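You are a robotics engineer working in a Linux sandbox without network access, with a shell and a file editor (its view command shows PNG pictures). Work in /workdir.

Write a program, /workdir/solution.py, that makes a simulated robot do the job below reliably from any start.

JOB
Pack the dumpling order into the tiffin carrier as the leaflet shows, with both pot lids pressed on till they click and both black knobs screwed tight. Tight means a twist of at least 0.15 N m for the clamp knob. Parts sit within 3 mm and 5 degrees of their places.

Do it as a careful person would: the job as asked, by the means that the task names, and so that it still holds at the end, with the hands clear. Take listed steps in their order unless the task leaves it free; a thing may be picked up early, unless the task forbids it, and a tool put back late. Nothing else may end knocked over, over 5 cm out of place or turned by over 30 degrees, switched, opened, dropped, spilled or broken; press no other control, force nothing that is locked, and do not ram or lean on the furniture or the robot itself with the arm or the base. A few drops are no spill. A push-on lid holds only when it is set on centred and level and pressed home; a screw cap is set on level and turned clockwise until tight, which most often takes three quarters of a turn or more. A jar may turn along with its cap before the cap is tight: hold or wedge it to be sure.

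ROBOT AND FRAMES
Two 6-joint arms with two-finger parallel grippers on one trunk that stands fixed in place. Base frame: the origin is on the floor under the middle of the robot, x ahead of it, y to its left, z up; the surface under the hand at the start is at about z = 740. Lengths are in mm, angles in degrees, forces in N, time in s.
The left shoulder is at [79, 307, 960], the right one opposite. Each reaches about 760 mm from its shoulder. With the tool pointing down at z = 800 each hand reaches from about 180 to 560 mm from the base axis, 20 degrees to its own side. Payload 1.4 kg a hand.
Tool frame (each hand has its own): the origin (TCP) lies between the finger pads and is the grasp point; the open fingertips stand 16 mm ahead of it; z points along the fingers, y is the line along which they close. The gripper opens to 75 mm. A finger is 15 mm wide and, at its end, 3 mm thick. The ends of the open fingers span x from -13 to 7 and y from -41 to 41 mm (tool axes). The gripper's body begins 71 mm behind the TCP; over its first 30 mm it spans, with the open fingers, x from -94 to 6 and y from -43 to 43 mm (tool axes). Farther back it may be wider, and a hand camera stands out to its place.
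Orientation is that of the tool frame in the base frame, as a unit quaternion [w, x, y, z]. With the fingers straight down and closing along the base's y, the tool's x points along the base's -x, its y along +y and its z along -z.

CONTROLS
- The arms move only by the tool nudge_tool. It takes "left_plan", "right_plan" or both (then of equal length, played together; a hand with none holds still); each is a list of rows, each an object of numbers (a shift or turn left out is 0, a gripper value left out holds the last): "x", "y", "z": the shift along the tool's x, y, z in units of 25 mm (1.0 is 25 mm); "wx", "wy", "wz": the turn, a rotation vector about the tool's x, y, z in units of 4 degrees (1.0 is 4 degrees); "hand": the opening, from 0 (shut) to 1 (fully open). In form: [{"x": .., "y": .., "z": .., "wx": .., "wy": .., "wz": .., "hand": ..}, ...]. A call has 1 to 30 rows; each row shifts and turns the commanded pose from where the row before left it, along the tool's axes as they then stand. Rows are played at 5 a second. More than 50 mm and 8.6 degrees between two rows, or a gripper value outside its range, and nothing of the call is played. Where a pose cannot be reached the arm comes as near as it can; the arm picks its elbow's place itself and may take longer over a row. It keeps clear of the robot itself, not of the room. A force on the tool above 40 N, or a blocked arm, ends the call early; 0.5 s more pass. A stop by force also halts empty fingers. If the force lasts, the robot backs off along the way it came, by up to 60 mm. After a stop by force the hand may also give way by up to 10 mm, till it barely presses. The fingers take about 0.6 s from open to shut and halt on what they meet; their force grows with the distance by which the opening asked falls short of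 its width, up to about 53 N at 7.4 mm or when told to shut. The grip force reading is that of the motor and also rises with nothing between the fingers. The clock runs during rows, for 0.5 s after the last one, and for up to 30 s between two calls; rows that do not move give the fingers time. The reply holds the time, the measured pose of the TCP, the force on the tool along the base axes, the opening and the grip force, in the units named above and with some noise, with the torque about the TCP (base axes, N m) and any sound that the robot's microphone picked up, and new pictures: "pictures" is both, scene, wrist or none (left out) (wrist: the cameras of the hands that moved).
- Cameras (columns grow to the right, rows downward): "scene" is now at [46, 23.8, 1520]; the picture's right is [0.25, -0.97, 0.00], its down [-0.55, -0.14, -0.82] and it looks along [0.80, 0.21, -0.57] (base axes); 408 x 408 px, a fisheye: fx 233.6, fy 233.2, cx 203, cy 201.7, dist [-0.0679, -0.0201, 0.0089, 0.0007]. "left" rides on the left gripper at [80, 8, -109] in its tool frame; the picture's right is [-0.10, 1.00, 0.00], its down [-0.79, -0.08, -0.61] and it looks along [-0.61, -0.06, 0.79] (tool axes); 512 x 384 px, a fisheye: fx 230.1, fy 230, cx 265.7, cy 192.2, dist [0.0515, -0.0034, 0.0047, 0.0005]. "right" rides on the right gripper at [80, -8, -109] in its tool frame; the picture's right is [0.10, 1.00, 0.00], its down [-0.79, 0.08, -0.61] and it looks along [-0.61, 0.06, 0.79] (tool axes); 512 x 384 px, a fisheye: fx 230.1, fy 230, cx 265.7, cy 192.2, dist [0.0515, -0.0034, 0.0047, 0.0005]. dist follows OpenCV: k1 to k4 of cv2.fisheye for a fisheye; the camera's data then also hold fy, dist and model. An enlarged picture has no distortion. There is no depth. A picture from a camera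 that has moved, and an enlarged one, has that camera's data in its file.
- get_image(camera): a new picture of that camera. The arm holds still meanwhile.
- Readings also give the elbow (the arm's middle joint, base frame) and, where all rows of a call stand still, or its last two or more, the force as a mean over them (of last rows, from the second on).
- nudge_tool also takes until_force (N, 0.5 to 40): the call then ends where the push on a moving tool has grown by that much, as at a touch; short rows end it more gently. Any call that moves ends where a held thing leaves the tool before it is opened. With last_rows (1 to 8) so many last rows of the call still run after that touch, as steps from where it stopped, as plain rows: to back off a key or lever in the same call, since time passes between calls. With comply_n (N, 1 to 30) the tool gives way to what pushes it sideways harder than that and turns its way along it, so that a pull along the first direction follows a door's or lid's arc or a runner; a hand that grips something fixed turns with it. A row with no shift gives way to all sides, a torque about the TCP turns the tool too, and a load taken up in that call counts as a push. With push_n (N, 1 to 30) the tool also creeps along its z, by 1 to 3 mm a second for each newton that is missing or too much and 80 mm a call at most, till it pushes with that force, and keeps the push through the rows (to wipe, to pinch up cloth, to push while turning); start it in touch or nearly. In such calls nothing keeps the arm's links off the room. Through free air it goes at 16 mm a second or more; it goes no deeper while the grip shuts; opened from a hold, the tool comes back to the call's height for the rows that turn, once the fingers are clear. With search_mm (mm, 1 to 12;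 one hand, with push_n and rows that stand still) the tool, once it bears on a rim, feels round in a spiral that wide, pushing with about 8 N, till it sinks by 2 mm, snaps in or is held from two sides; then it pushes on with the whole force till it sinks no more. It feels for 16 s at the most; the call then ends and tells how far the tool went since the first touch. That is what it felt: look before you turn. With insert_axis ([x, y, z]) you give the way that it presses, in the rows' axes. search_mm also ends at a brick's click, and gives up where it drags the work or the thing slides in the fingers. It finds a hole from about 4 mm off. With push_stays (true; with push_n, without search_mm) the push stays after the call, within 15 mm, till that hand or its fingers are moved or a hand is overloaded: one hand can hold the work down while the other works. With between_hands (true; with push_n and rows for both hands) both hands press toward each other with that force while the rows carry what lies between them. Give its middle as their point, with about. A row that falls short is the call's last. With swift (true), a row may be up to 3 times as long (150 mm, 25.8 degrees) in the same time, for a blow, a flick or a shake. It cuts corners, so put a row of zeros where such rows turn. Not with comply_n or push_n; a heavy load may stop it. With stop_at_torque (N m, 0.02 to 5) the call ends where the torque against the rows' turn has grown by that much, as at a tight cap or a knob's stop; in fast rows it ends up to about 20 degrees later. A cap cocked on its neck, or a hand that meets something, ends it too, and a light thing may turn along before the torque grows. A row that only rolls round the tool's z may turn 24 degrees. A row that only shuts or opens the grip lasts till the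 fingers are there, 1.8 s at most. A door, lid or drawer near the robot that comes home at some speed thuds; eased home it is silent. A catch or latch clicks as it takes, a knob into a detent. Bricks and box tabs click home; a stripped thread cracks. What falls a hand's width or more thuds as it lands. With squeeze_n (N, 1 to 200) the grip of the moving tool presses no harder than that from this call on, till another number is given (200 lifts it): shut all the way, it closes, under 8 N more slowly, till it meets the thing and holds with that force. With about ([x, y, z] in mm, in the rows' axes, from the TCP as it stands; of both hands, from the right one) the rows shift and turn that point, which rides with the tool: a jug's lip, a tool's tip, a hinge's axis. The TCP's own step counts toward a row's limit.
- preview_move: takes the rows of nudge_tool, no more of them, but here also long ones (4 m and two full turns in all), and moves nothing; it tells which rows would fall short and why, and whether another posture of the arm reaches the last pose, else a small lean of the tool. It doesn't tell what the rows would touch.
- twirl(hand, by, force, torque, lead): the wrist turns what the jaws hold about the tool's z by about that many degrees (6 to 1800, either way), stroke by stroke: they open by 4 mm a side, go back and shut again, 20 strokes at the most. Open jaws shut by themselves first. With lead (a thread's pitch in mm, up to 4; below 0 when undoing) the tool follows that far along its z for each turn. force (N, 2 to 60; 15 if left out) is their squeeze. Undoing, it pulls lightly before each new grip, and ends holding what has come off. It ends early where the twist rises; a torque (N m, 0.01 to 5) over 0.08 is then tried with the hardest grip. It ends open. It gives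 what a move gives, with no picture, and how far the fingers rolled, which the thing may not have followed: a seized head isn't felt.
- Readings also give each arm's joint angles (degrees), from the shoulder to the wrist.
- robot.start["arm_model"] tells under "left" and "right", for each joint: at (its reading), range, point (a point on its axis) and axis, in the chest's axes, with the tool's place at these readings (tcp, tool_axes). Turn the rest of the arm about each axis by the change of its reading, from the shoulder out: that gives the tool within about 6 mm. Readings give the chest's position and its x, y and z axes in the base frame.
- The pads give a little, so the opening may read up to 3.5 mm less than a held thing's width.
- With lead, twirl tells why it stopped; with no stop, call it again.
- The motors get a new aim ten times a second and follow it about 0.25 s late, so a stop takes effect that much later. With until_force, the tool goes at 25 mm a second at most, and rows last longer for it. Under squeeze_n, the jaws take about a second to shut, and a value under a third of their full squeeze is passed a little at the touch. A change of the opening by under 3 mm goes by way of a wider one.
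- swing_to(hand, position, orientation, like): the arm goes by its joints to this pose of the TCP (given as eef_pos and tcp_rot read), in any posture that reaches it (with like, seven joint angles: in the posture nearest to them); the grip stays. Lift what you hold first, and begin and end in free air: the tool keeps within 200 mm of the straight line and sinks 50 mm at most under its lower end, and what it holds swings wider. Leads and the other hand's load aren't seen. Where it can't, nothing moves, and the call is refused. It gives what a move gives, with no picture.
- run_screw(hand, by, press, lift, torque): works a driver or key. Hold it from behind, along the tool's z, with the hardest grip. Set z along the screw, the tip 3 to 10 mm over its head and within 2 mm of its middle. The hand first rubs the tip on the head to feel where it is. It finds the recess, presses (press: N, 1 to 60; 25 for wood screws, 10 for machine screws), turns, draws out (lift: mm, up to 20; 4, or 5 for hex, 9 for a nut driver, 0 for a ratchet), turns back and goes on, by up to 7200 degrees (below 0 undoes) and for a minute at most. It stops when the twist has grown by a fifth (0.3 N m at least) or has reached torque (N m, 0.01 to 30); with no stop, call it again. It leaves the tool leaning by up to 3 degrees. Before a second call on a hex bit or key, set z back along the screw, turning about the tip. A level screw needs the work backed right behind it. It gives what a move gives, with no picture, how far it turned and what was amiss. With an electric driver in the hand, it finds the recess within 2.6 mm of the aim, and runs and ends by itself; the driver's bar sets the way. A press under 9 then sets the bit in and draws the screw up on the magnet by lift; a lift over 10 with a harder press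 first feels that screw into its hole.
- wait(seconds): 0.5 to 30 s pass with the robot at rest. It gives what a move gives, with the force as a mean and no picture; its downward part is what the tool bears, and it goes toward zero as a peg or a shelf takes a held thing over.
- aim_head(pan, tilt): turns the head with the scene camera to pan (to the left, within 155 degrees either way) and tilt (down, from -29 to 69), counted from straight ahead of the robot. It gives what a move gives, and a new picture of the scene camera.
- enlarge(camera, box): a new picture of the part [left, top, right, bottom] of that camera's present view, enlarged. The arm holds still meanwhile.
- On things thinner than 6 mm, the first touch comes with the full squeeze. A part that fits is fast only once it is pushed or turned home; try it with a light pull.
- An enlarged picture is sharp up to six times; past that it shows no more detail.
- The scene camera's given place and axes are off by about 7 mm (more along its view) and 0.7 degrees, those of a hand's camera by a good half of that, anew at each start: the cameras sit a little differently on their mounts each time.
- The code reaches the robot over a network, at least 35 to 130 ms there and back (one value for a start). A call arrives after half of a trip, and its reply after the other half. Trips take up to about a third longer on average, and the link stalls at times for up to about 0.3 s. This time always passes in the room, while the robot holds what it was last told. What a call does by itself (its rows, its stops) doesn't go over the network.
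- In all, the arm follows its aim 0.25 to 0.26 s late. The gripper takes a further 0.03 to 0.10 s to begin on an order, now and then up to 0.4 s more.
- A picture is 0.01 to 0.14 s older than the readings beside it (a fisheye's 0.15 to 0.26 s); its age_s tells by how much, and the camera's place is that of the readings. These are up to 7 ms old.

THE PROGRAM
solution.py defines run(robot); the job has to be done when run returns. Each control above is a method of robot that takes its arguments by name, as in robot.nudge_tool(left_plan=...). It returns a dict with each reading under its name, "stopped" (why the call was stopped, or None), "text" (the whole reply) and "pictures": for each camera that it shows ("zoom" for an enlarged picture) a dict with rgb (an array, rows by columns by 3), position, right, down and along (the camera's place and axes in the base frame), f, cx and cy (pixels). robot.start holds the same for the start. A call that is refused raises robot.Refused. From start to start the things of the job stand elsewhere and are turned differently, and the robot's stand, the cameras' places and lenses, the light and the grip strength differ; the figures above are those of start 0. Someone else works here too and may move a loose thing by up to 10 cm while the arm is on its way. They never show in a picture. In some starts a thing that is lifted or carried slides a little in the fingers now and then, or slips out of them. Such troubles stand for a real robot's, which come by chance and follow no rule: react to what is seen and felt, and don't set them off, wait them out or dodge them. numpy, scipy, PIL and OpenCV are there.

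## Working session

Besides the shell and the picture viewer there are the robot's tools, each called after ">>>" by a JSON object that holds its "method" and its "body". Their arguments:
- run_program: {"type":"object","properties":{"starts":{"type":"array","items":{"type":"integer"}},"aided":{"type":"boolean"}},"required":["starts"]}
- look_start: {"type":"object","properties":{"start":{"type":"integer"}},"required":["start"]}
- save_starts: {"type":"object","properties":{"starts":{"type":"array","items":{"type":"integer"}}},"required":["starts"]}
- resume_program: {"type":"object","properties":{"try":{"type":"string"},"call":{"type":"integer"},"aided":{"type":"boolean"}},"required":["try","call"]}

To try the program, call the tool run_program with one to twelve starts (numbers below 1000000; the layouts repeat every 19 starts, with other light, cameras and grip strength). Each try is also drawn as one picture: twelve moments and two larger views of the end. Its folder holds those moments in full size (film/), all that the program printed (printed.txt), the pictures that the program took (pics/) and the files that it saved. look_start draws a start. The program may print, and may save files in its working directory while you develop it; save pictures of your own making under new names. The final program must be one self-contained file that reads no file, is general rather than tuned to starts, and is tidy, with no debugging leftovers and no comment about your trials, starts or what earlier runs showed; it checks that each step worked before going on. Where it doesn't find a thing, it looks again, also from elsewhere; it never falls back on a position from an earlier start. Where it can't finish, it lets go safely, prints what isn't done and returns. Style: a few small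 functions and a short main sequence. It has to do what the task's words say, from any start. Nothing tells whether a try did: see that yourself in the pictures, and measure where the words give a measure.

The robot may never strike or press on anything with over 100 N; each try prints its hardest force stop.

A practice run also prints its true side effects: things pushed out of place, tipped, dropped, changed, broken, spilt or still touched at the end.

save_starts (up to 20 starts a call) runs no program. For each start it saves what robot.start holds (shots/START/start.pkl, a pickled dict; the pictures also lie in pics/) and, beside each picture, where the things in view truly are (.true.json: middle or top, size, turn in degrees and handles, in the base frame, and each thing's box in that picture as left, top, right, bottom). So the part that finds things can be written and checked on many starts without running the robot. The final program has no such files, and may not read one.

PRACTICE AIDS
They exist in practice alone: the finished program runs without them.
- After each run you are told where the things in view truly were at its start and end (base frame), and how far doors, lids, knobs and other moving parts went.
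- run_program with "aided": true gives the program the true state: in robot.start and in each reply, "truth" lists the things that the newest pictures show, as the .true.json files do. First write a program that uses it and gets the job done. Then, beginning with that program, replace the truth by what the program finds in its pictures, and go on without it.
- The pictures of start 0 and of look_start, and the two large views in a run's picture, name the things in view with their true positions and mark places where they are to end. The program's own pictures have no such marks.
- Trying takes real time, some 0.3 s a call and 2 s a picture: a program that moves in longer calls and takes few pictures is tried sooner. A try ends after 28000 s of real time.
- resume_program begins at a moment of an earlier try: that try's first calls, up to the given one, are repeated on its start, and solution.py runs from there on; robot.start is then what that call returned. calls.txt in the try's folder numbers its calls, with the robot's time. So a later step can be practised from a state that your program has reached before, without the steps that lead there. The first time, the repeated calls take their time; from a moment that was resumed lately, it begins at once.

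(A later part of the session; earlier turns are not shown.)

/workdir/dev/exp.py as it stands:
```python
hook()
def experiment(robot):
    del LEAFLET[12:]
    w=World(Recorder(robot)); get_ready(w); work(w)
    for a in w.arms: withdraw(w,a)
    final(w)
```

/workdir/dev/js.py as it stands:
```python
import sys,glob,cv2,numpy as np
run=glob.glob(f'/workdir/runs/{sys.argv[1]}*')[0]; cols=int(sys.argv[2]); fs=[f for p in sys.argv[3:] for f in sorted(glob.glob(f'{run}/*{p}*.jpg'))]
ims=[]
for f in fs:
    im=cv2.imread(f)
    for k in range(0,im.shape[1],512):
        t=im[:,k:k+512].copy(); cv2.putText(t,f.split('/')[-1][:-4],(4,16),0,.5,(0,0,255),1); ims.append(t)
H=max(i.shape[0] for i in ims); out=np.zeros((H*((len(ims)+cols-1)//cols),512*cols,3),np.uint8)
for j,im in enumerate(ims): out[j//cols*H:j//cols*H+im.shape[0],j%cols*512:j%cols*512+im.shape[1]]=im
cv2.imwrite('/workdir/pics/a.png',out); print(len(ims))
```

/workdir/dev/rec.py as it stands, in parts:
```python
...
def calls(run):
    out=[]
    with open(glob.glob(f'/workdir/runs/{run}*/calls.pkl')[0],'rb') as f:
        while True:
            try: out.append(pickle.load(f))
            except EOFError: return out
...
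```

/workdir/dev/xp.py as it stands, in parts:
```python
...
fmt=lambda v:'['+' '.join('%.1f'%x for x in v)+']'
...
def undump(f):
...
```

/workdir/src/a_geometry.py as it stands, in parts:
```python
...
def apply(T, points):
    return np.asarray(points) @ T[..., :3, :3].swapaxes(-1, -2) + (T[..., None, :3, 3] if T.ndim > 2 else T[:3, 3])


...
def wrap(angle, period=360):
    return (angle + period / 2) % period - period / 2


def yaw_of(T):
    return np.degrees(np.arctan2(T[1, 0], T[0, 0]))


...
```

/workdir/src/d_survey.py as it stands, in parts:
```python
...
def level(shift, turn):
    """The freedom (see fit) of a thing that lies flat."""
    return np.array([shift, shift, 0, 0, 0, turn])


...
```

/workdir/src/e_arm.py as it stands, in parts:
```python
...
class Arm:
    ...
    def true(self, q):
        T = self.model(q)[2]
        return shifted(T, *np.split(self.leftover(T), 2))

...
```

>>> {"method": "run_program", "body": {"starts": [13,2,10,7]}}

```text
start 13: the program ran to its end; ended at 539 s after 349 calls; force stops 0; side effects: none; picture: runs/021_start13/film.png
truly, at the start (base frame, mm): carrier frame middle [652.0, 37.0, 815.0], turned -102.0 degrees; parcel tin middle [733.0, 283.0, 758.0], turned -78.0 degrees; steamed leaf parcel middle [503.0, 373.0, 748.0], turned 10.0 degrees; steamed leaf parcel middle [510.0, 315.0, 748.0], turned 4.0 degrees; steamed leaf parcel middle [511.0, 265.0, 748.0], turned 2.0 degrees; parcel tin middle [629.0, -242.0, 758.0], turned -88.0 degrees; steamed leaf parcel middle [544.0, 473.0, 748.0], turned -142.0 degrees; steamed leaf parcel middle [508.0, 191.0, 748.0], turned 19.0 degrees; steamed leaf parcel middle [513.0, 86.0, 748.0], turned 10.0 degrees; sauce tin middle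 [609.0, 298.0, 758.0], turned 89.0 degrees; sauce pot middle [516.0, 4.0, 751.0], turned 76.0 degrees; sauce pot middle [480.0, -232.0, 751.0], turned 57.0 degrees; chilli dish middle [580.0, -397.0, 750.0], turned -74.0 degrees; tin cover middle [746.0, -252.0, 747.0], turned -90.0 degrees; carrying handle middle [739.0, 51.0, 762.0], turned -90.0 degrees; sauce pot lid middle [511.0, -127.0, 745.0], turned 102.0 degrees
truly, at the end (base frame, mm): carrier frame middle [461.0, -1.0, 815.0], turned -89.0 degrees; parcel tin middle [462.0, 0.0, 765.0], turned -89.0 degrees; steamed leaf parcel middle [464.0, 51.0, 759.0], turned 1.0 degrees; steamed leaf parcel middle [510.0, 315.0, 748.0], turned 4.0 degrees; steamed leaf parcel middle [511.0, 265.0, 748.0], turned 2.0 degrees; parcel tin middle [629.0, -242.0, 758.0], turned -88.0 degrees; steamed leaf parcel middle [544.0, 473.0, 748.0], turned -142.0 degrees; steamed leaf parcel middle [464.0, -48.0, 759.0], turned 1.0 degrees; steamed leaf parcel middle [469.0, 445.0, 748.0], turned 92.0 degrees; sauce tin middle [608.0, 298.0, 758.0], turned 89.0 degrees; sauce pot middle [532.0, -188.0, 751.0], turned 79.0 degrees; sauce pot middle [480.0, -232.0, 751.0], turned 57.0 degrees; chilli dish middle [580.0, -397.0, 750.0], turned -74.0 degrees; tin cover middle [746.0, -252.0, 747.0], turned -90.0 degrees; carrying handle middle [739.0, 51.0, 762.0], turned -90.0 degrees; sauce pot lid middle [477.0, -382.0, 745.0], turned 101.0 degrees
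Setback: no room to set the parcel down
Setback: no room to set the parcel down
Setback: no room to set the parcel down
Setback: the parcel is not in its place
t=538 calls 349

start 2: the program ran to its end; ended at 500 s after 303 calls; force stops 0; side effects: none; picture: runs/021_start2/film.png
truly, at the start (base frame, mm): carrier frame middle [572.0, -27.0, 815.0], turned -96.0 degrees; parcel tin middle [700.0, 295.0, 758.0], turned -114.0 degrees; steamed leaf parcel middle [410.0, 220.0, 748.0], turned -165.0 degrees; steamed leaf parcel middle [369.0, 407.0, 748.0], turned 0.0 degrees; steamed leaf parcel middle [509.0, 414.0, 748.0], turned 2.0 degrees; parcel tin middle [504.0, -351.0, 758.0], turned -74.0 degrees; steamed leaf parcel middle [394.0, 163.0, 748.0], turned -1.0 degrees; steamed leaf parcel middle [395.0, 100.0, 748.0], turned -9.0 degrees; steamed leaf parcel middle [403.0, 29.0, 748.0], turned 13.0 degrees; sauce tin middle [532.0, 228.0, 758.0], turned -89.0 degrees; sauce pot middle [475.0, -55.0, 751.0], turned 51.0 degrees; sauce pot middle [413.0, -188.0, 751.0], turned -100.0 degrees; chilli dish middle [380.0, -459.0, 750.0], turned -76.0 degrees; tin cover middle [655.0, -284.0, 747.0], turned -84.0 degrees; carrying handle middle [683.0, -28.0, 762.0], turned -95.0 degrees; sauce pot lid middle [404.0, -46.0, 745.0], turned 112.0 degrees
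truly, at the end (base frame, mm): carrier frame middle [368.0, -3.0, 815.0], turned -90.0 degrees; parcel tin middle [368.0, -4.0, 765.0], turned 90.0 degrees; steamed leaf parcel middle [410.0, 220.0, 748.0], turned -165.0 degrees; steamed leaf parcel middle [369.0, 407.0, 748.0], turned 0.0 degrees; steamed leaf parcel middle [509.0, 414.0, 748.0], turned 2.0 degrees; parcel tin middle [504.0, -351.0, 758.0], turned -74.0 degrees; steamed leaf parcel middle [394.0, 163.0, 748.0], turned -1.0 degrees; steamed leaf parcel middle [365.0, 47.0, 759.0], turned -6.0 degrees; steamed leaf parcel middle [497.0, -175.0, 748.0], turned 0.0 degrees; sauce tin middle [532.0, 228.0, 758.0], turned -89.0 degrees; sauce pot middle [400.0, -356.0, 751.0], turned 51.0 degrees; sauce pot middle [413.0, -188.0, 751.0], turned -100.0 degrees; chilli dish middle [380.0, -459.0, 750.0], turned -76.0 degrees; tin cover middle [655.0, -284.0, 747.0], turned -84.0 degrees; carrying handle middle [683.0, -28.0, 762.0], turned -95.0 degrees; sauce pot lid middle [447.0, -487.0, 745.0], turned 141.0 degrees
Setback: the parcel is not in its place
Setback: the parcel is not where it was
Setback: the fingers missed the parcel
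Setback: the parcel is not where it was
t=500 calls 303

start 10: the program ran to its end; ended at 1055 s after 666 calls; force stops 0; side effects: none; picture: runs/021_start10/film.png
truly, at the start (base frame, mm): carrier frame middle [624.0, 63.0, 815.0], turned -101.0 degrees; parcel tin middle [731.0, 417.0, 758.0], turned -91.0 degrees; steamed leaf parcel middle [460.0, 433.0, 748.0], turned -114.0 degrees; steamed leaf parcel middle [568.0, 528.0, 748.0], turned -86.0 degrees; steamed leaf parcel middle [480.0, 334.0, 748.0], turned 0.0 degrees; parcel tin middle [568.0, -170.0, 758.0], turned -91.0 degrees; steamed leaf parcel middle [454.0, 127.0, 748.0], turned 5.0 degrees; steamed leaf parcel middle [471.0, 55.0, 748.0], turned 85.0 degrees; steamed leaf parcel middle [435.0, -181.0, 748.0], turned -147.0 degrees; sauce tin middle [579.0, 320.0, 758.0], turned -86.0 degrees; sauce pot middle [482.0, 185.0, 751.0], turned -107.0 degrees; sauce pot middle [421.0, -371.0, 751.0], turned -178.0 degrees; chilli dish middle [413.0, -265.0, 750.0], turned 89.0 degrees; tin cover middle [683.0, -214.0, 747.0], turned -88.0 degrees; carrying handle middle [722.0, 137.0, 762.0], turned -95.0 degrees; sauce pot lid middle [437.0, -55.0, 745.0], turned 96.0 degrees
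truly, at the end (base frame, mm): carrier frame middle [414.0, -3.0, 815.0], turned -90.0 degrees; parcel tin middle [414.0, -2.0, 765.0], turned -90.0 degrees; steamed leaf parcel middle [414.0, -51.0, 795.0], turned 180.0 degrees; steamed leaf parcel middle [568.0, 528.0, 748.0], turned -86.0 degrees; parcel tin middle [414.0, -4.0, 801.0], turned -90.0 degrees; steamed leaf parcel middle [495.0, 261.0, 748.0], turned 90.0 degrees; sauce tin middle [579.0, 320.0, 758.0], turned -86.0 degrees; sauce pot middle [459.0, 187.0, 751.0], turned -106.0 degrees; sauce pot middle [421.0, -371.0, 751.0], turned -178.0 degrees; chilli dish middle [413.0, -265.0, 750.0], turned 89.0 degrees; tin cover middle [683.0, -214.0, 747.0], turned -88.0 degrees; carrying handle middle [722.0, 137.0, 762.0], turned -95.0 degrees; sauce pot lid middle [483.0, -280.0, 745.0], turned 96.0 degrees; sauce pot lid middle [491.0, -385.0, 745.0], turned -77.0 degrees; clamp knob middle [411.0, 294.0, 747.0], turned 143.0 degrees; clamp knob middle [483.0, -219.0, 747.0], turned -67.0 degrees
Setback: the parcel is not in its place
Setback: no room to set the parcel down
Setback: no room to set the parcel down
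Setback: the parcel is not in its place
Setback: the parcel is not in its place
Setback: the parcel is not in its place
Setback: the parcel is not in its place
Setback: the parcel has slipped
t=1054 calls 666

start 7: the program ran to its end; ended at 1078 s after 660 calls; force stops 0; side effects: tiffin parcel5 broken; picture: runs/021_start7/film.png
truly, at the start (base frame, mm): carrier frame middle [574.0, 64.0, 815.0], turned -92.0 degrees; parcel tin middle [636.0, 317.0, 758.0], turned -91.0 degrees; steamed leaf parcel middle [439.0, 509.0, 748.0], turned 24.0 degrees; steamed leaf parcel middle [369.0, 487.0, 748.0], turned 84.0 degrees; steamed leaf parcel middle [405.0, 384.0, 748.0], turned 10.0 degrees; parcel tin middle [526.0, -165.0, 758.0], turned -89.0 degrees; steamed leaf parcel middle [411.0, 302.0, 748.0], turned 5.0 degrees; steamed leaf parcel middle [369.0, 50.0, 748.0], turned 98.0 degrees; steamed leaf parcel middle [455.0, 125.0, 748.0], turned 151.0 degrees; sauce tin middle [515.0, 325.0, 758.0], turned -90.0 degrees; sauce pot middle [379.0, -176.0, 751.0], turned -47.0 degrees; sauce pot middle [399.0, -32.0, 751.0], turned 27.0 degrees; chilli dish middle [485.0, -15.0, 750.0], turned -149.0 degrees; tin cover middle [638.0, -170.0, 747.0], turned -88.0 degrees; carrying handle middle [667.0, 79.0, 762.0], turned -90.0 degrees; sauce pot lid middle [387.0, -106.0, 745.0], turned 91.0 degrees
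truly, at the end (base frame, mm): carrier frame middle [374.0, 1.0, 815.0], turned -90.0 degrees; parcel tin middle [375.0, 2.0, 765.0], turned -90.0 degrees; parcel tin middle [374.0, 1.0, 801.0], turned -90.0 degrees; sauce tin middle [374.0, 2.0, 837.0], turned 90.0 degrees; sauce pot middle [379.0, -176.0, 751.0], turned -47.0 degrees; sauce pot middle [375.0, -288.0, 751.0], turned 28.0 degrees; chilli dish middle [436.0, -66.0, 750.0], turned -79.0 degrees; tin cover middle [638.0, -170.0, 747.0], turned -88.0 degrees; carrying handle middle [667.0, 79.0, 762.0], turned -90.0 degrees; sauce pot lid middle [387.0, -358.0, 745.0], turned 90.0 degrees; sauce pot lid middle [564.0, -350.0, 745.0], turned -155.0 degrees; clamp knob middle [410.0, 194.0, 747.0], turned -88.0 degrees; clamp knob middle [438.0, -155.0, 747.0], turned 134.0 degrees
Setback: the parcel is not in its place
Setback: the fingers missed the parcel
Setback: the parcel is not in its place
Setback: stopped in row 24 (right hand): the held thing left the tool; the commanded pose is now the measured one
Setback: no dish can be brought
Setback: no dish can be brought
Setback: no dish can be brought
t=1069 calls 660
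```

```bash
cd /workdir/runs; for r in 021_start7 021_start10; do echo $r; sed -n '/== step 1 /,$p' $r/log.txt | grep -E "lies|Setb|pick |pick_up|set_down_see|home|survey" | sed -e 's/LOW.*//; s/world.*//' | cut -c1-140 | head -60; done
```

```text
021_start7
-- pick parcel [431.0 -226.9 740.0 90.1] right cost 0.2 tilt 10 [1.9 0.0 24.5]
[237] pick_up_check_held 0.79 r [-0.3 1.1 -0.4 0.2 -0.1 0.2] | pads 0.91 [0.2 0.1 -1.2 0.0 2.6 -0.0]
[249] set_down_see 0.72 r [-1.3 2.0 0.0 -0.1 0.1 0.4] | parcel 0.73 [-0.7 1.8 0.0 0.0 -0.0 -0.3]
-- lies parcel [-50.2 1.8 3.0 -90.3] 
-- pick parcel [394.0 384.5 740.0 10.1] left cost 0.2 tilt 10 [1.9 0.0 24.5]
[259] pick_up_check_held 0.75 l [-0.6 1.2 -0.5 0.0 -0.0 0.2] | pads 0.86 [-2.2 -0.3 -2.4 0.0 -0.4 0.0]
[291] set_down_see 0.65 l [-0.9 -1.4 -0.4 -0.1 0.1 -0.3] | parcel 0.68 [-1.4 2.5 0.0 -0.0 0.0 -0.1] 
-- lies parcel [48.1 2.5 3.0 -90.1] 
Setback: the parcel is not in its place
[305] survey 19 {}
-- pick parcel [364.0 48.7 750.2 0.2] left cost 1.5 tilt 10 [1.9 0.0 24.5]
Setback: the fingers missed the parcel
[328] survey 19 {}
-- pick parcel [430.3 226.4 740.0 135.4] left cost 0.0 tilt 0 [0.0 0.0 23.5]
[336] pick_up_check_held 0.53 l [0.1 -0.3 -0.5 -0.0 0.0 0.0] | pads 0.99 [-1.4 -0.4 -3.3 0.0 1.2 -0.1] 
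[357] set_down_see 0.64 l [-0.1 0.2 0.0 -0.1 0.2 -0.1] | parcel 0.45 [0.8 0.8 -0.0 0.0 0.0 0.3] 
-- lies parcel [0.8 0.8 3.0 90.3] 
-- pick yellow tin [518.1 -163.7 740.0 91.4] right cost 0.4 tilt 10 [1.6 41.0 26.4]
[368] pick_up_check_held 0.70 r [-0.5 0.3 -0.1 -0.1 0.0 -0.0] | pads 0.72 [-0.9 0.6 -2.1 0.0 -0.1 0.3] 
[433] ih2_is_home 0.75 r [-0.6 0.8 -1.2 -0.1 -0.2 0.1] | yellow tin 0.84 [0.4 0.5 1.0 1.2 0.3 -0.3] 
-- home yellow tin True
-- pick parcel [402.5 302.7 740.0 5.5] left cost 0.0 tilt 0 [0.0 0.0 23.5]
[443] pick_up_check_held 0.77 l [-0.0 -0.0 -0.2 0.1 -0.2 0.1] | pads 0.89 [-0.6 -0.2 2.1 0.0 1.3 0.1]
[459] set_down_see 0.71 l [-2.1 -1.7 -0.1 -0.0 0.2 -0.4] | parcel 0.77 [-0.5 4.4 0.1 -0.0 -0.0 -0.3]
-- lies parcel [-50.0 4.4 3.1 -90.3] 
Setback: the parcel is not in its place
[472] survey 19 {}
-- pick parcel [362.4 -48.6 785.6 -0.5] left cost 0.0 tilt 6 [0.0 0.0 23.5]
[482] pick_up_check_held 0.71 l [-0.1 0.7 0.1 0.0 0.3 0.1] | pads 0.80 [-0.8 -0.8 -1.2 0.1 -0.5 0.0]
[508] set_down_see 0.69 l [-0.2 0.2 0.1 -0.1 0.2 -0.0] | parcel 0.75 [0.3 1.1 -0.0 -0.1 -0.0 -1.1]
-- lies parcel [-49.2 1.1 3.0 -91.1] 
-- pick parcel [359.7 486.7 740.0 84.5] left cost 0.2 tilt 10 [-1.9 0.0 24.5]
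[518] pick_up_check_held 0.82 l [-0.6 -0.1 -0.1 0.2 0.1 0.0] | pads 0.84 [0.3 -0.2 -1.2 0.0 -1.3 0.2]
[530] set_down_see 0.64 l [0.8 1.8 -0.7 -0.2 0.0 -0.2] | parcel 0.94 [1.0 2.0 0.1 0.1 0.0 -0.6] 
-- lies parcel [50.5 2.0 3.1 -90.6] 
-- pick parcel [429.5 508.8 740.0 24.3] left cost 0.6 tilt 20 [-3.8 0.0 24.9]
[540] pick_up_check_held 0.67 l [0.4 0.1 -0.7 0.0 0.1 0.1] | pads 0.79 [-2.0 -0.4 0.2 0.0 6.1 -0.1]
[563] set_down_see 0.67 l [0.6 0.5 -0.2 0.0 0.1 0.2] | parcel 0.80 [0.1 -0.4 0.0 -0.0 -0.0 -2.3]
-- lies parcel [0.1 -0.4 3.0 -92.3] 
-- pick red tin [504.3 324.2 740.0 90.3] left cost 0.0 tilt 0 [0.0 -41.0 26.3]
[572] pick_up_check_held 0.71 l [0.0 0.0 0.0 0.0 0.0 0.0] | pads 0.71 [0.8 -1.3 0.3 -0.0 -0.2 0.5]
[606] ih2_is_home 0.75 l [-1.2 -0.7 -1.7 -0.1 -0.4 -0.2] | red tin 0.81 [0.9 -1.6 -1.7 -0.2 0.2 0.1]
-- home red tin True
-- pick dish [479.2 -309.9 740.0 135.0] right cost 0.0 tilt 0 [0.0 0.0 25.0]
[619] pick_up_check_held 0.92 r [-0.2 0.6 -0.2 0.0 0.0 0.0] | pads 0.86 [-1.4 -0.0 1.9 -0.0 -0.5 -0.0]
Setback: stopped in row 24 (right hand): the held thing left the tool; the commanded pose is now the measured one
[634] survey 18 {'dish': 1}
Setback: no dish can be brought
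[650] survey 19 {}
Setback: no dish can be brought
[660] survey 19 {}
Setback: no dish can be brought
021_start10
-- pick parcel [433.7 -176.9 740.0 33.3] right cost 0.2 tilt 10 [1.9 0.0 24.5]
[220] pick_up_check_held 0.76 r [-0.7 0.8 -0.9 0.1 0.1 0.3] | pads 0.98 [0.4 -0.2 -3.9 0.0 2.4 0.2]
[233] set_down_see 0.76 r [-1.4 2.2 0.1 0.0 0.1 0.3] | parcel 0.61 [0.7 -2.4 0.0 -0.0 -0.0 -1.8]
-- lies parcel [-48.8 -2.4 3.0 -91.8] 
Setback: the parcel is not in its place
[246] survey 19 {}
-- pick parcel [415.7 -48.1 750.2 -2.1] right cost 0.2 tilt 10 [1.9 0.0 24.5]
[256] pick_up_check_held 0.74 r [-0.7 0.5 -0.1 -0.1 0.1 0.2] | pads 0.98 [-2.1 -0.5 -5.0 0.0 1.1 0.1]
[276] set_down_see 0.76 r [-1.4 1.8 -0.6 -0.1 0.1 0.3] | parcel 0.73 [-0.1 1.0 0.0 0.0 -0.0 -0.5]
-- lies parcel [-49.6 1.0 3.0 -90.5] 
-- pick parcel [480.1 339.0 740.0 -1.0] left cost 0.5 tilt 0 [14.0 0.0 23.5]
[288] pick_up_check_held 0.77 l [-0.2 0.3 -0.4 -0.0 -0.0 0.0] | pads 0.98 [-3.8 -0.1 -0.2 -0.0 4.4 0.2]
Setback: no room to set the parcel down
[300] set_down_see 0.87 l [-0.1 0.8 0.2 0.0 -0.1 0.1] | parcel 0.86 [-1.2 1.0 0.0 0.0 -0.0 -0.3]
-- lies parcel [469.8 349.0 740.0 44.7] 
[313] survey 19 {}
-- pick parcel [469.8 348.4 740.0 45.2] left cost 0.5 tilt 0 [14.0 0.0 23.5]
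[322] pick_up_check_held 0.89 l [0.1 0.2 -0.4 0.1 -0.0 0.1] | pads 0.96 [-1.5 -0.2 0.7 0.0 3.7 0.2]
Setback: no room to set the parcel down
[333] set_down_see 0.86 l [0.1 0.2 -0.4 -0.1 -0.0 -0.1] | parcel 0.82 [-0.4 -0.5 0.0 0.0 0.0 -0.2]
-- lies parcel [470.6 347.5 740.0 44.8] 
[346] survey 19 {}
-- pick parcel [470.6 347.6 740.0 45.2] left cost 0.5 tilt 0 [14.0 0.0 23.5]
[358] pick_up_check_held 0.85 l [-0.4 0.9 0.1 0.2 0.1 0.2] | pads 0.80 [0.4 -0.2 -1.1 0.0 0.4 0.2]
[370] set_down_see 0.69 l [0.9 0.6 -0.1 -0.0 0.0 -0.1] | parcel 0.71 [0.0 0.9 -0.0 0.0 -0.0 -0.9]
-- lies parcel [49.5 0.9 3.0 -90.9] 
-- pick parcel [421.4 230.6 740.0 45.4] left cost 0.0 tilt 0 [0.0 0.0 23.5]
[379] pick_up_check_held 0.81 l [-0.1 0.0 -0.2 -0.0 0.0 0.0] | pads 0.93 [-1.4 -0.1 0.3 0.0 1.9 -0.0]
[392] set_down_see 0.67 l [-0.7 -0.0 -0.2 0.2 -0.0 -0.2] | parcel 0.80 [-0.2 2.9 0.0 0.0 0.0 -0.8]
-- lies parcel [-0.2 2.9 3.0 -90.8] 
Setback: the parcel is not in its place
[405] survey 19 {}
-- pick parcel [410.6 0.6 750.2 -1.2] left cost 0.0 tilt 0 [0.0 0.0 23.5]
[416] pick_up_check_held 0.71 l [-0.5 -0.2 -0.0 -0.0 0.1 -0.2] | pads 0.93 [-2.2 -0.1 -4.4 -0.0 1.8 -0.1]
[435] set_down_see 0.65 l [-0.0 0.3 -0.2 -0.0 0.2 0.0] | parcel 0.74 [-0.3 1.0 0.0 0.0 0.0 -2.0]
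-- lies parcel [-0.3 1.0 3.0 -92.0] 
-- pick yellow tin [566.2 -166.2 740.0 88.8] right cost 0.4 tilt 10 [1.6 41.0 26.4]
[444] pick_up_check_held 0.72 r [-0.4 0.1 -0.4 -0.1 0.1 -0.0] | pads 0.87 [-0.6 0.8 -1.9 0.0 0.3 0.3] 
[543] ih2_is_home 0.76 r [1.2 -0.1 -3.0 0.1 -0.4 0.2] | yellow tin 0.89 [0.4 0.6 1.5 1.0 0.2 -0.3] 
-- home yellow tin True
-- pick parcel [460.7 436.2 740.0 66.9] left cost 0.2 tilt 10 [-1.9 0.0 24.5]
[554] pick_up_check_held 0.84 l [-0.2 0.1 -0.8 -0.1 0.1 0.0] | pads 0.70 [-1.0 -0.0 -3.1 -0.0 -0.0 0.2]
[563] set_down_see 0.71 l [0.0 0.2 0.0 -0.0 0.2 -0.1] | parcel 0.78 [-2.7 -3.2 0.3 -0.3 -0.0 -3.1] 
-- lies parcel [-52.2 -3.2 3.3 -93.1] 
Setback: the parcel is not in its place
[577] survey 19 {}
-- pick parcel [416.4 -50.8 785.8 -3.6] left cost 0.2 tilt 12 [-1.9 0.0 24.5]
[587] pick_up_check_held 0.74 l [-1.1 0.2 -0.5 0.1 0.1 -0.1] | pads 0.93 [1.1 -1.1 -4.4 0.1 0.8 -0.2]
[599] set_down_see 0.72 l [0.3 0.8 -0.3 0.0 0.0 -0.0] | parcel 0.86 [-0.1 -2.6 0.0 0.0 -0.0 0.1]
-- lies parcel [-49.6 -2.6 3.0 -89.9] 
Setback: the parcel is not in its place
[612] survey 19 {}
-- pick parcel [415.9 -48.0 785.5 -0.5] left cost 0.2 tilt 12 [-1.9 0.0 24.5]
[624] pick_up_check_held 0.73 l [-0.4 0.2 -0.5 0.1 0.0 0.0] | pads 0.90 [4.3 -1.1 -2.8 0.1 2.0 -0.2] 
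[634] set_down_see 0.72 l [-0.3 0.8 -0.2 -0.0 0.1 -0.0] | parcel 0.77 [0.5 -2.8 -0.1 -0.3 -0.0 -2.8] 
-- lies parcel [-49.0 -2.8 2.9 -92.8] 
Setback: the parcel is not in its place
[647] survey 19 {}
-- pick parcel [416.2 -47.6 785.4 -3.4] left cost 0.2 tilt 12 [-1.9 0.0 24.5]
[662] pick_up_check_held 0.69 l [-0.6 0.2 0.4 0.2 0.2 -0.1] | pads 0.33 [-6.1 0.6 -4.8 -0.1 0.4 0.3] 
```

```bash
cd /workdir/dev; python3 - <<'EOF'
import json,glob
for s in (10,7):
  d=json.load(open(glob.glob(f'/workdir/shots/{s}/pics/*scene.true.json')[0]))
  d=d if isinstance(d,list) else d['things']
  for t in d:
    if 'leaf' in t['name'] and s==10 or s==7 and t['name'] in ('sauce pot','chilli dish','sauce pot lid','clamp knob','carrying handle','tin cover','sauce tin'): print({k:v for k,v in t.items() if 'box' not in k})
EOF
ls ../runs/021_start7/*.pkl | xargs -n1 basename | tr '\n' ' '; python3 js.py 021_start7 3 0291 0308 0310 0312 0313 0619 0634
```

```text
{'name': 'steamed leaf parcel', 'centre': [460.0, 433.0, 748.0], 'size': [68.0, 28.0, 17.0], 'yaw': -114.0, 'tilt': 0, 'foot_top_z': [740.0, 757.0]}
{'name': 'steamed leaf parcel', 'centre': [568.0, 528.0, 748.0], 'size': [68.0, 28.0, 17.0], 'yaw': -86.0, 'tilt': 0, 'foot_top_z': [740.0, 757.0]}
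{'name': 'steamed leaf parcel', 'centre': [480.0, 334.0, 748.0], 'size': [68.0, 28.0, 17.0], 'yaw': 0.0, 'tilt': 0, 'foot_top_z': [740.0, 757.0]}
{'name': 'steamed leaf parcel', 'centre': [454.0, 127.0, 748.0], 'size': [68.0, 28.0, 17.0], 'yaw': 5.0, 'tilt': 0, 'foot_top_z': [740.0, 757.0]}
{'name': 'steamed leaf parcel', 'centre': [471.0, 55.0, 748.0], 'size': [68.0, 28.0, 17.0], 'yaw': 85.0, 'tilt': 0, 'foot_top_z': [740.0, 757.0]}
{'name': 'steamed leaf parcel', 'centre': [435.0, -181.0, 748.0], 'size': [68.0, 28.0, 17.0], 'yaw': -147.0, 'tilt': 0, 'foot_top_z': [740.0, 757.0]}
{'name': 'sauce tin', 'centre': [515.0, 325.0, 758.0], 'size': [210.0, 84.0, 36.0], 'yaw': -90.0, 'tilt': 0, 'foot_top_z': [740.0, 776.0]}
{'name': 'sauce pot', 'centre': [379.0, -176.0, 751.0], 'size': [38.0, 38.0, 22.0], 'yaw': -47.0, 'tilt': 0, 'foot_top_z': [740.0, 762.0]}
{'name': 'sauce pot', 'centre': [399.0, -32.0, 751.0], 'size': [38.0, 38.0, 22.0], 'yaw': 27.0, 'tilt': 0, 'foot_top_z': [740.0, 762.0]}
{'name': 'chilli dish', 'centre': [485.0, -15.0, 750.0], 'size': [35.0, 35.0, 20.0], 'yaw': -149.0, 'tilt': 0, 'foot_top_z': [740.0, 760.0]}
{'name': 'tin cover', 'centre': [638.0, -170.0, 747.0], 'size': [210.0, 84.0, 14.0], 'yaw': -88.0, 'tilt': 0, 'foot_top_z': [740.0, 754.0]}
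{'name': 'carrying handle', 'centre': [667.0, 79.0, 762.0], 'size': [212.0, 20.0, 44.0], 'yaw': -90.0, 'tilt': 0, 'foot_top_z': [740.0, 784.0]}
{'name': 'sauce pot lid', 'centre': [387.0, -106.0, 745.0], 'size': [45.0, 45.0, 10.0], 'yaw': 91.0, 'tilt': 0, 'foot_top_z': [740.0, 750.0]}
calls.pkl draw_135.pkl end.pkl fetch_30.pkl s0_160.pkl s1_227.pkl s2_249.pkl s2_305.pkl s3_328.pkl s4_357.pkl s5_433.pkl s5_472.pkl s6_508.pkl s7_530.pkl s8_563.pkl s9_606.pkl s9_637.pkl s9_650.pkl s9_660.pkl stock_291.pkl stock_314.pkl stock_459.pkl stock_620.pkl stock_637.pkl stock_650.pkl 3
```

```bash
cd /workdir/dev; python3 - <<'EOF'
from load import *
C=calls('021_start7')
for n,name,k,r,dt in C[305:318]:
    if name=='nudge_tool': print(n,len(k.get('left_plan',[])),k.get('squeeze_n'),r['left_eef_pos'],r['left_wrist_force'],r['left_gripper_width'],r['left_gripper_force'])
print([(n,r[s+'_gripper_width'],r[s+'_gripper_force']) for n,name,k,r,dt in C for s in SIDES if k.get('squeeze_n') in (3,15) and s+'_plan' in k])
print(C[619][3]['text'][:300])
EOF
sed -n '/^\[305\]/,/^\[328\]/p' ../runs/021_start7/log.txt | cut -c1-150; python3 js.py 021_start7 3 0291 030[6-9] 031[0-3] 0619
```

```text
306 26 None [376.2, 46.9, 814.4] [0.6, -0.5, -0.5] 47.4 0.1
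308 6 None [377.0, 47.0, 800.1] [0.1, -0.1, 0.7] 47.4 0.1
309 6 None [378.5, 46.4, 800.0] [-0.8, 0.2, -0.4] 47.4 0.2
311 6 None [376.1, 45.2, 781.8] [1.9, -1.3, 3.6] 47.7 0.1
312 6 None [374.5, 47.0, 780.0] [1.2, -0.3, 5.1] 47.7 0.4
313 6 None [375.1, 47.6, 779.2] [1.1, -1.6, 8.1] 47.4 0.1
314 2 3 [371.2, 49.5, 775.4] [0.8, -0.9, 3.1] 29.4 1.7
315 2 200 [369.4, 48.5, 775.0] [0.6, -0.3, 2.6] 37.4 0.0
316 7 None [375.1, 45.9, 809.8] [-0.1, 0.4, 0.4] 37.4 0.1
317 26 None [374.0, 300.1, 1268.6] [0.0, -0.3, 1.1] 37.4 0.0
[(39, 21.4, 6.2), (57, 23.0, 4.3), (73, 37.1, 10.1), (92, 33.6, 13.9), (235, 22.7, 4.2), (257, 22.4, 5.5), (284, 24.3, 3.1), (287, 24.6, 3.2), (314, 29.4, 1.7), (334, 19.8, 7.2), (350, 21.8, 1.9), (353, 21.8, 2.2), (441, 22.4, 8.9), (480, 24.6, 2.4), (516, 24.6, 2.3), (538, 22.7, 4.0), (617, 33.9, 9.4), (621, 0.0, 7.6)]
time: 1040.1
left_eef_pos: [367.4, 300.6, 1267.8]
left_tcp_rot: [0.612, 0.002, 0.791, -0.002]
left_wrist_force: [-0.7, -0.1, 0.4]
left_torque: [-0.01, 0.01, 0.0]
left_gripper_width: 11.5
left_gripper_force: 0.1
left_joint angles: [-0.4, -26.2, 0.0, 86.3, 44.5, 89.4, -0.1]
left_elbow: [-36.0, 298.9, 
[305] survey 19 {}
== step 2 parcel 49.5
-- pick parcel [364.0 48.7 750.2 0.2] left cost 1.5 tilt 10 [1.9 0.0 24.5]
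[307] reach_for_see 0.67 l [1.0 1.4 0.1 0.1 -0.2 0.2] | parcel 0.56 [-0.2 -3.7 -0.0 0.0 -0.0 -2.3] LOW parcel 0.08/60 LOW lid 0.23/60
    arrive 2 miss 1.1 
[310] reach_for_see 0.66 l [0.2 0.4 -0.2 0.1 0.0 0.0] | parcel 0.59 [-0.2 0.5 -0.0 0.0 -0.0 1.0] LOW parcel 0.10/40 LOW pot 0.21/62 LOW lid 0.18/57
    arrive 2 miss 2.6 [1.1 0.4 3.3 -0.0 -0.4 0.2]
Setback: the fingers missed the parcel
[328] survey 19 {}
4
```

View /workdir/pics/a.png

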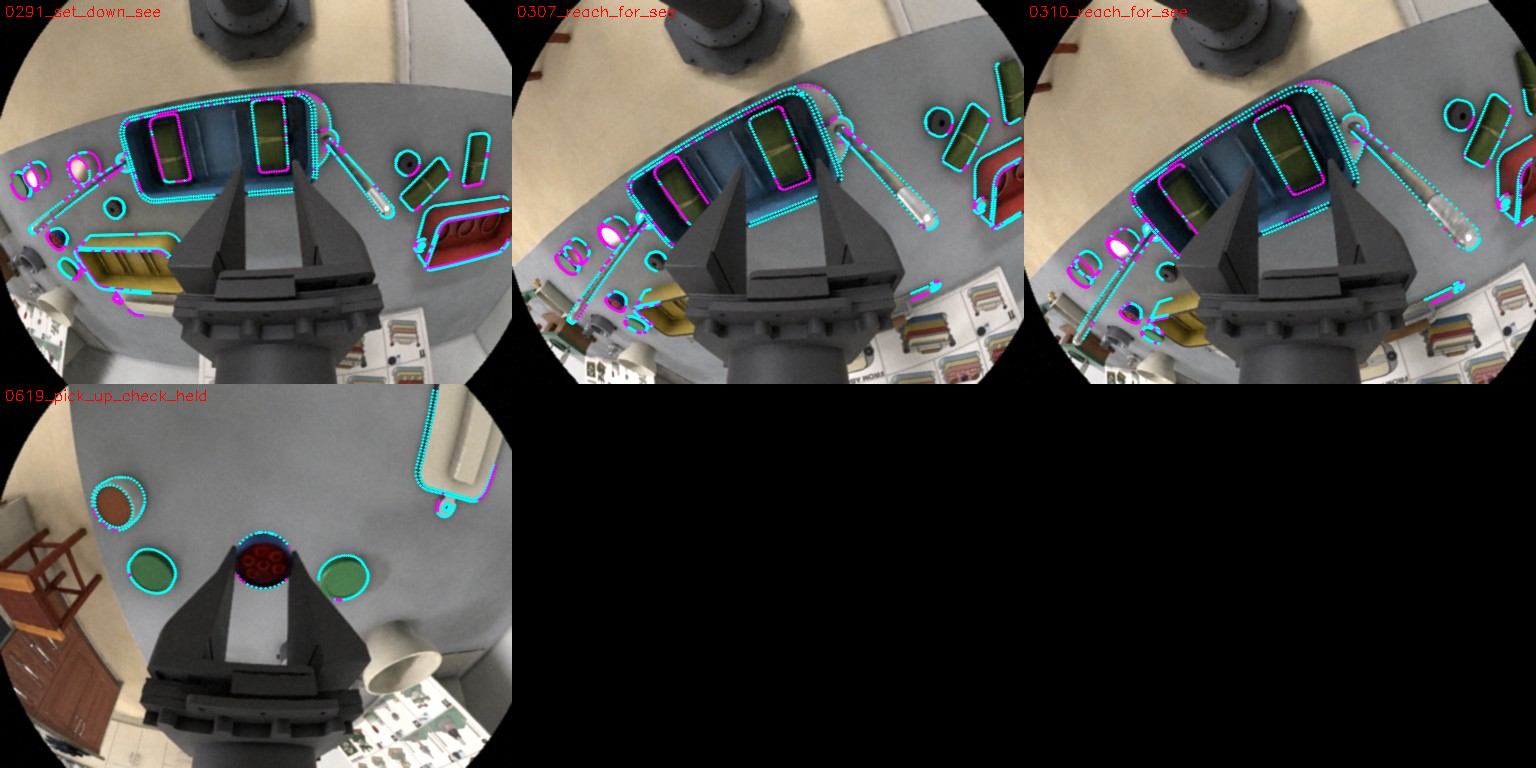

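```bash
cd /workdir/dev; cat > b1.py <<'EOF'
from load import *
def rel(f,tin_kind):
    views,things,hid,hand=undump(f); tin=[t for t in things if t.kind==tin_kind][0]
    if not tin.par: return
    ps=[t for t in things if t.par==tin_kind and t.kind=='parcel']
    if not ps or norm(views[0].camera.at-tin.at)>290: return
    sh=fit(views[:1],[tin],hid,{hand:np.array([5,5,5,2,2,2.])},3)
    out='%s cam %s tin %.2f'%(os.path.basename(f)[:18],fmt(apply(inv(tin.T),views[0].camera.at).round()),sh[tin][0])
    for p in ps:
        s=fit(views[:1],[p],hid,{p:level(5,5)},5)[p]; L=inv(tin.T)@p.T; out+=' | %s %.2f/%d'%(fmt([*L[:2,3],wrap(yaw_of(L)-90,180)]),*s)
    print(out)
for run in sys.argv[1:]:
    print(run)
    for f in sorted(glob.glob(f'/workdir/runs/{run}/*see.look')): 
        if int(os.path.basename(f)[:4])<370: rel(f,'blue tin')
EOF
python3 b1.py 021_start13 021_start2 021_start7
```

```text
021_start13
0221_set_down_see. cam [-28.0 113.0 150.0] tin 0.81 | [-50.3 0.7 -1.2] 0.58/57
0346_set_down_see. cam [57.0 76.0 224.0] tin 0.88 | [-51.4 0.4 -4.4] 0.47/70 | [51.0 1.4 -0.8] 0.76/63
021_start2
0240_set_down_see. cam [-55.0 -54.0 211.0] tin 0.84 | [-50.2 -4.2 -0.4] 0.75/63
0256_reach_for_see cam [-74.0 -56.0 183.0] tin 0.83 | [-49.9 -3.4 0.1] 0.39/66
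0260_reach_for_see cam [-75.0 -54.0 172.0] tin 0.80 | [-49.9 -5.2 -1.4] 0.42/64
0276_reach_for_see cam [-74.0 -53.0 185.0] tin 0.83 | [-49.5 -4.2 -2.2] 0.54/67
0279_reach_for_see cam [-76.0 -57.0 171.0] tin 0.74 | [-49.6 -4.6 -4.5] 0.49/63
0297_reach_for_see cam [-74.0 -54.0 185.0] tin 0.83 | [-49.6 -3.9 -7.6] 0.48/67
0299_reach_for_see cam [-80.0 -50.0 172.0] tin 0.76 | [-48.8 -3.5 -8.6] 0.37/70
021_start7
0249_set_down_see. cam [-54.0 54.0 203.0] tin 0.86 | [-50.1 1.4 -0.1] 0.73/77
0291_set_down_see. cam [56.0 51.0 215.0] tin 0.85 | [48.6 2.3 -0.6] 0.61/77 | [-52.5 1.1 -1.5] 0.55/80
0307_reach_for_see cam [73.0 49.0 190.0] tin 0.85 | [47.9 -1.3 -2.7] 0.57/79 | [-53.0 3.9 -1.3] 0.60/54
0310_reach_for_see cam [75.0 47.0 174.0] tin 0.85 | [47.9 -1.0 -1.4] 0.57/79 | [-52.7 1.8 -2.8] 0.44/41
0357_set_down_see. cam [7.0 85.0 171.0] tin 0.84 | [51.3 3.6 -3.8] 0.71/61 | [0.6 0.5 0.5] 0.47/64 | [-51.7 0.3 -2.3] 0.68/63
```

```bash
cd /workdir; ls; ls src dev runs | head -100; wc -l src/*; cat solution.py; nproc
```

```text
dev
pics
runs
shots
solution.py
src
src_bak1
start0
dev:
__pycache__
b1.py
ba.py
ba2.py
base.py
cmp.py
d1.py
dims.json
ed.py
errs.pkl
exp.py
fing.py
g1.py
js.py
kin0.py
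load.py
maps.py
p1.py
q1.py
q2.py
q3.py
rec.py
rect.py
t1.py
t10.py
t2.py
t3.py
t4.py
t5.py
t6.py
t7.py
t8.py
t9.py
view.py
worlds.pkl
xp.py

runs:
002_start1
003_start0
004_start0
004_start1
005_start0
006_start0
007_start0
008_start0
008_start17
008_start5
009_start0
010_start0
010_start1
010_start10
010_start11
010_start2
010_start3
010_start4
010_start5
010_start6
010_start7
010_start8
010_start9
011_start12
011_start13
011_start14
011_start15
011_start16
011_start17
011_start18
012_start7
013_start7
014_start13
015_start13
016_start13
017_start7
018_start10
018_start13
018_start2
018_start7
019_start10
019_start13
019_start2
020_start13
021_start10
021_start13
021_start2
021_start7

src:
a_geometry.py
b_shapes.py
c_vision.py
d_survey.py
e_arm.py
f_world.py
g_plan.py
h_moves.py
i_main.py
   74 src/a_geometry.py
  239 src/b_shapes.py
  153 src/c_vision.py
  152 src/d_survey.py
  217 src/e_arm.py
  130 src/f_world.py
  248 src/g_plan.py
  218 src/h_moves.py
  144 src/i_main.py
 1575 total
import os; os.environ['OMP_NUM_THREADS']='1'; os.environ['OPENBLAS_NUM_THREADS']='1'
import sys; sys.path.insert(0,'/workdir/dev')
import load,traceback
exec(compile(open('/workdir/dev/exp.py').read(),'/workdir/dev/exp.py','exec'),load.__dict__)
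def run(robot):
    try: load.experiment(robot)
    except Exception:
        t=traceback.format_exc(); load.print(t) if hasattr(load,'print') else 0; print('CRASH',t[-300:])
2
```

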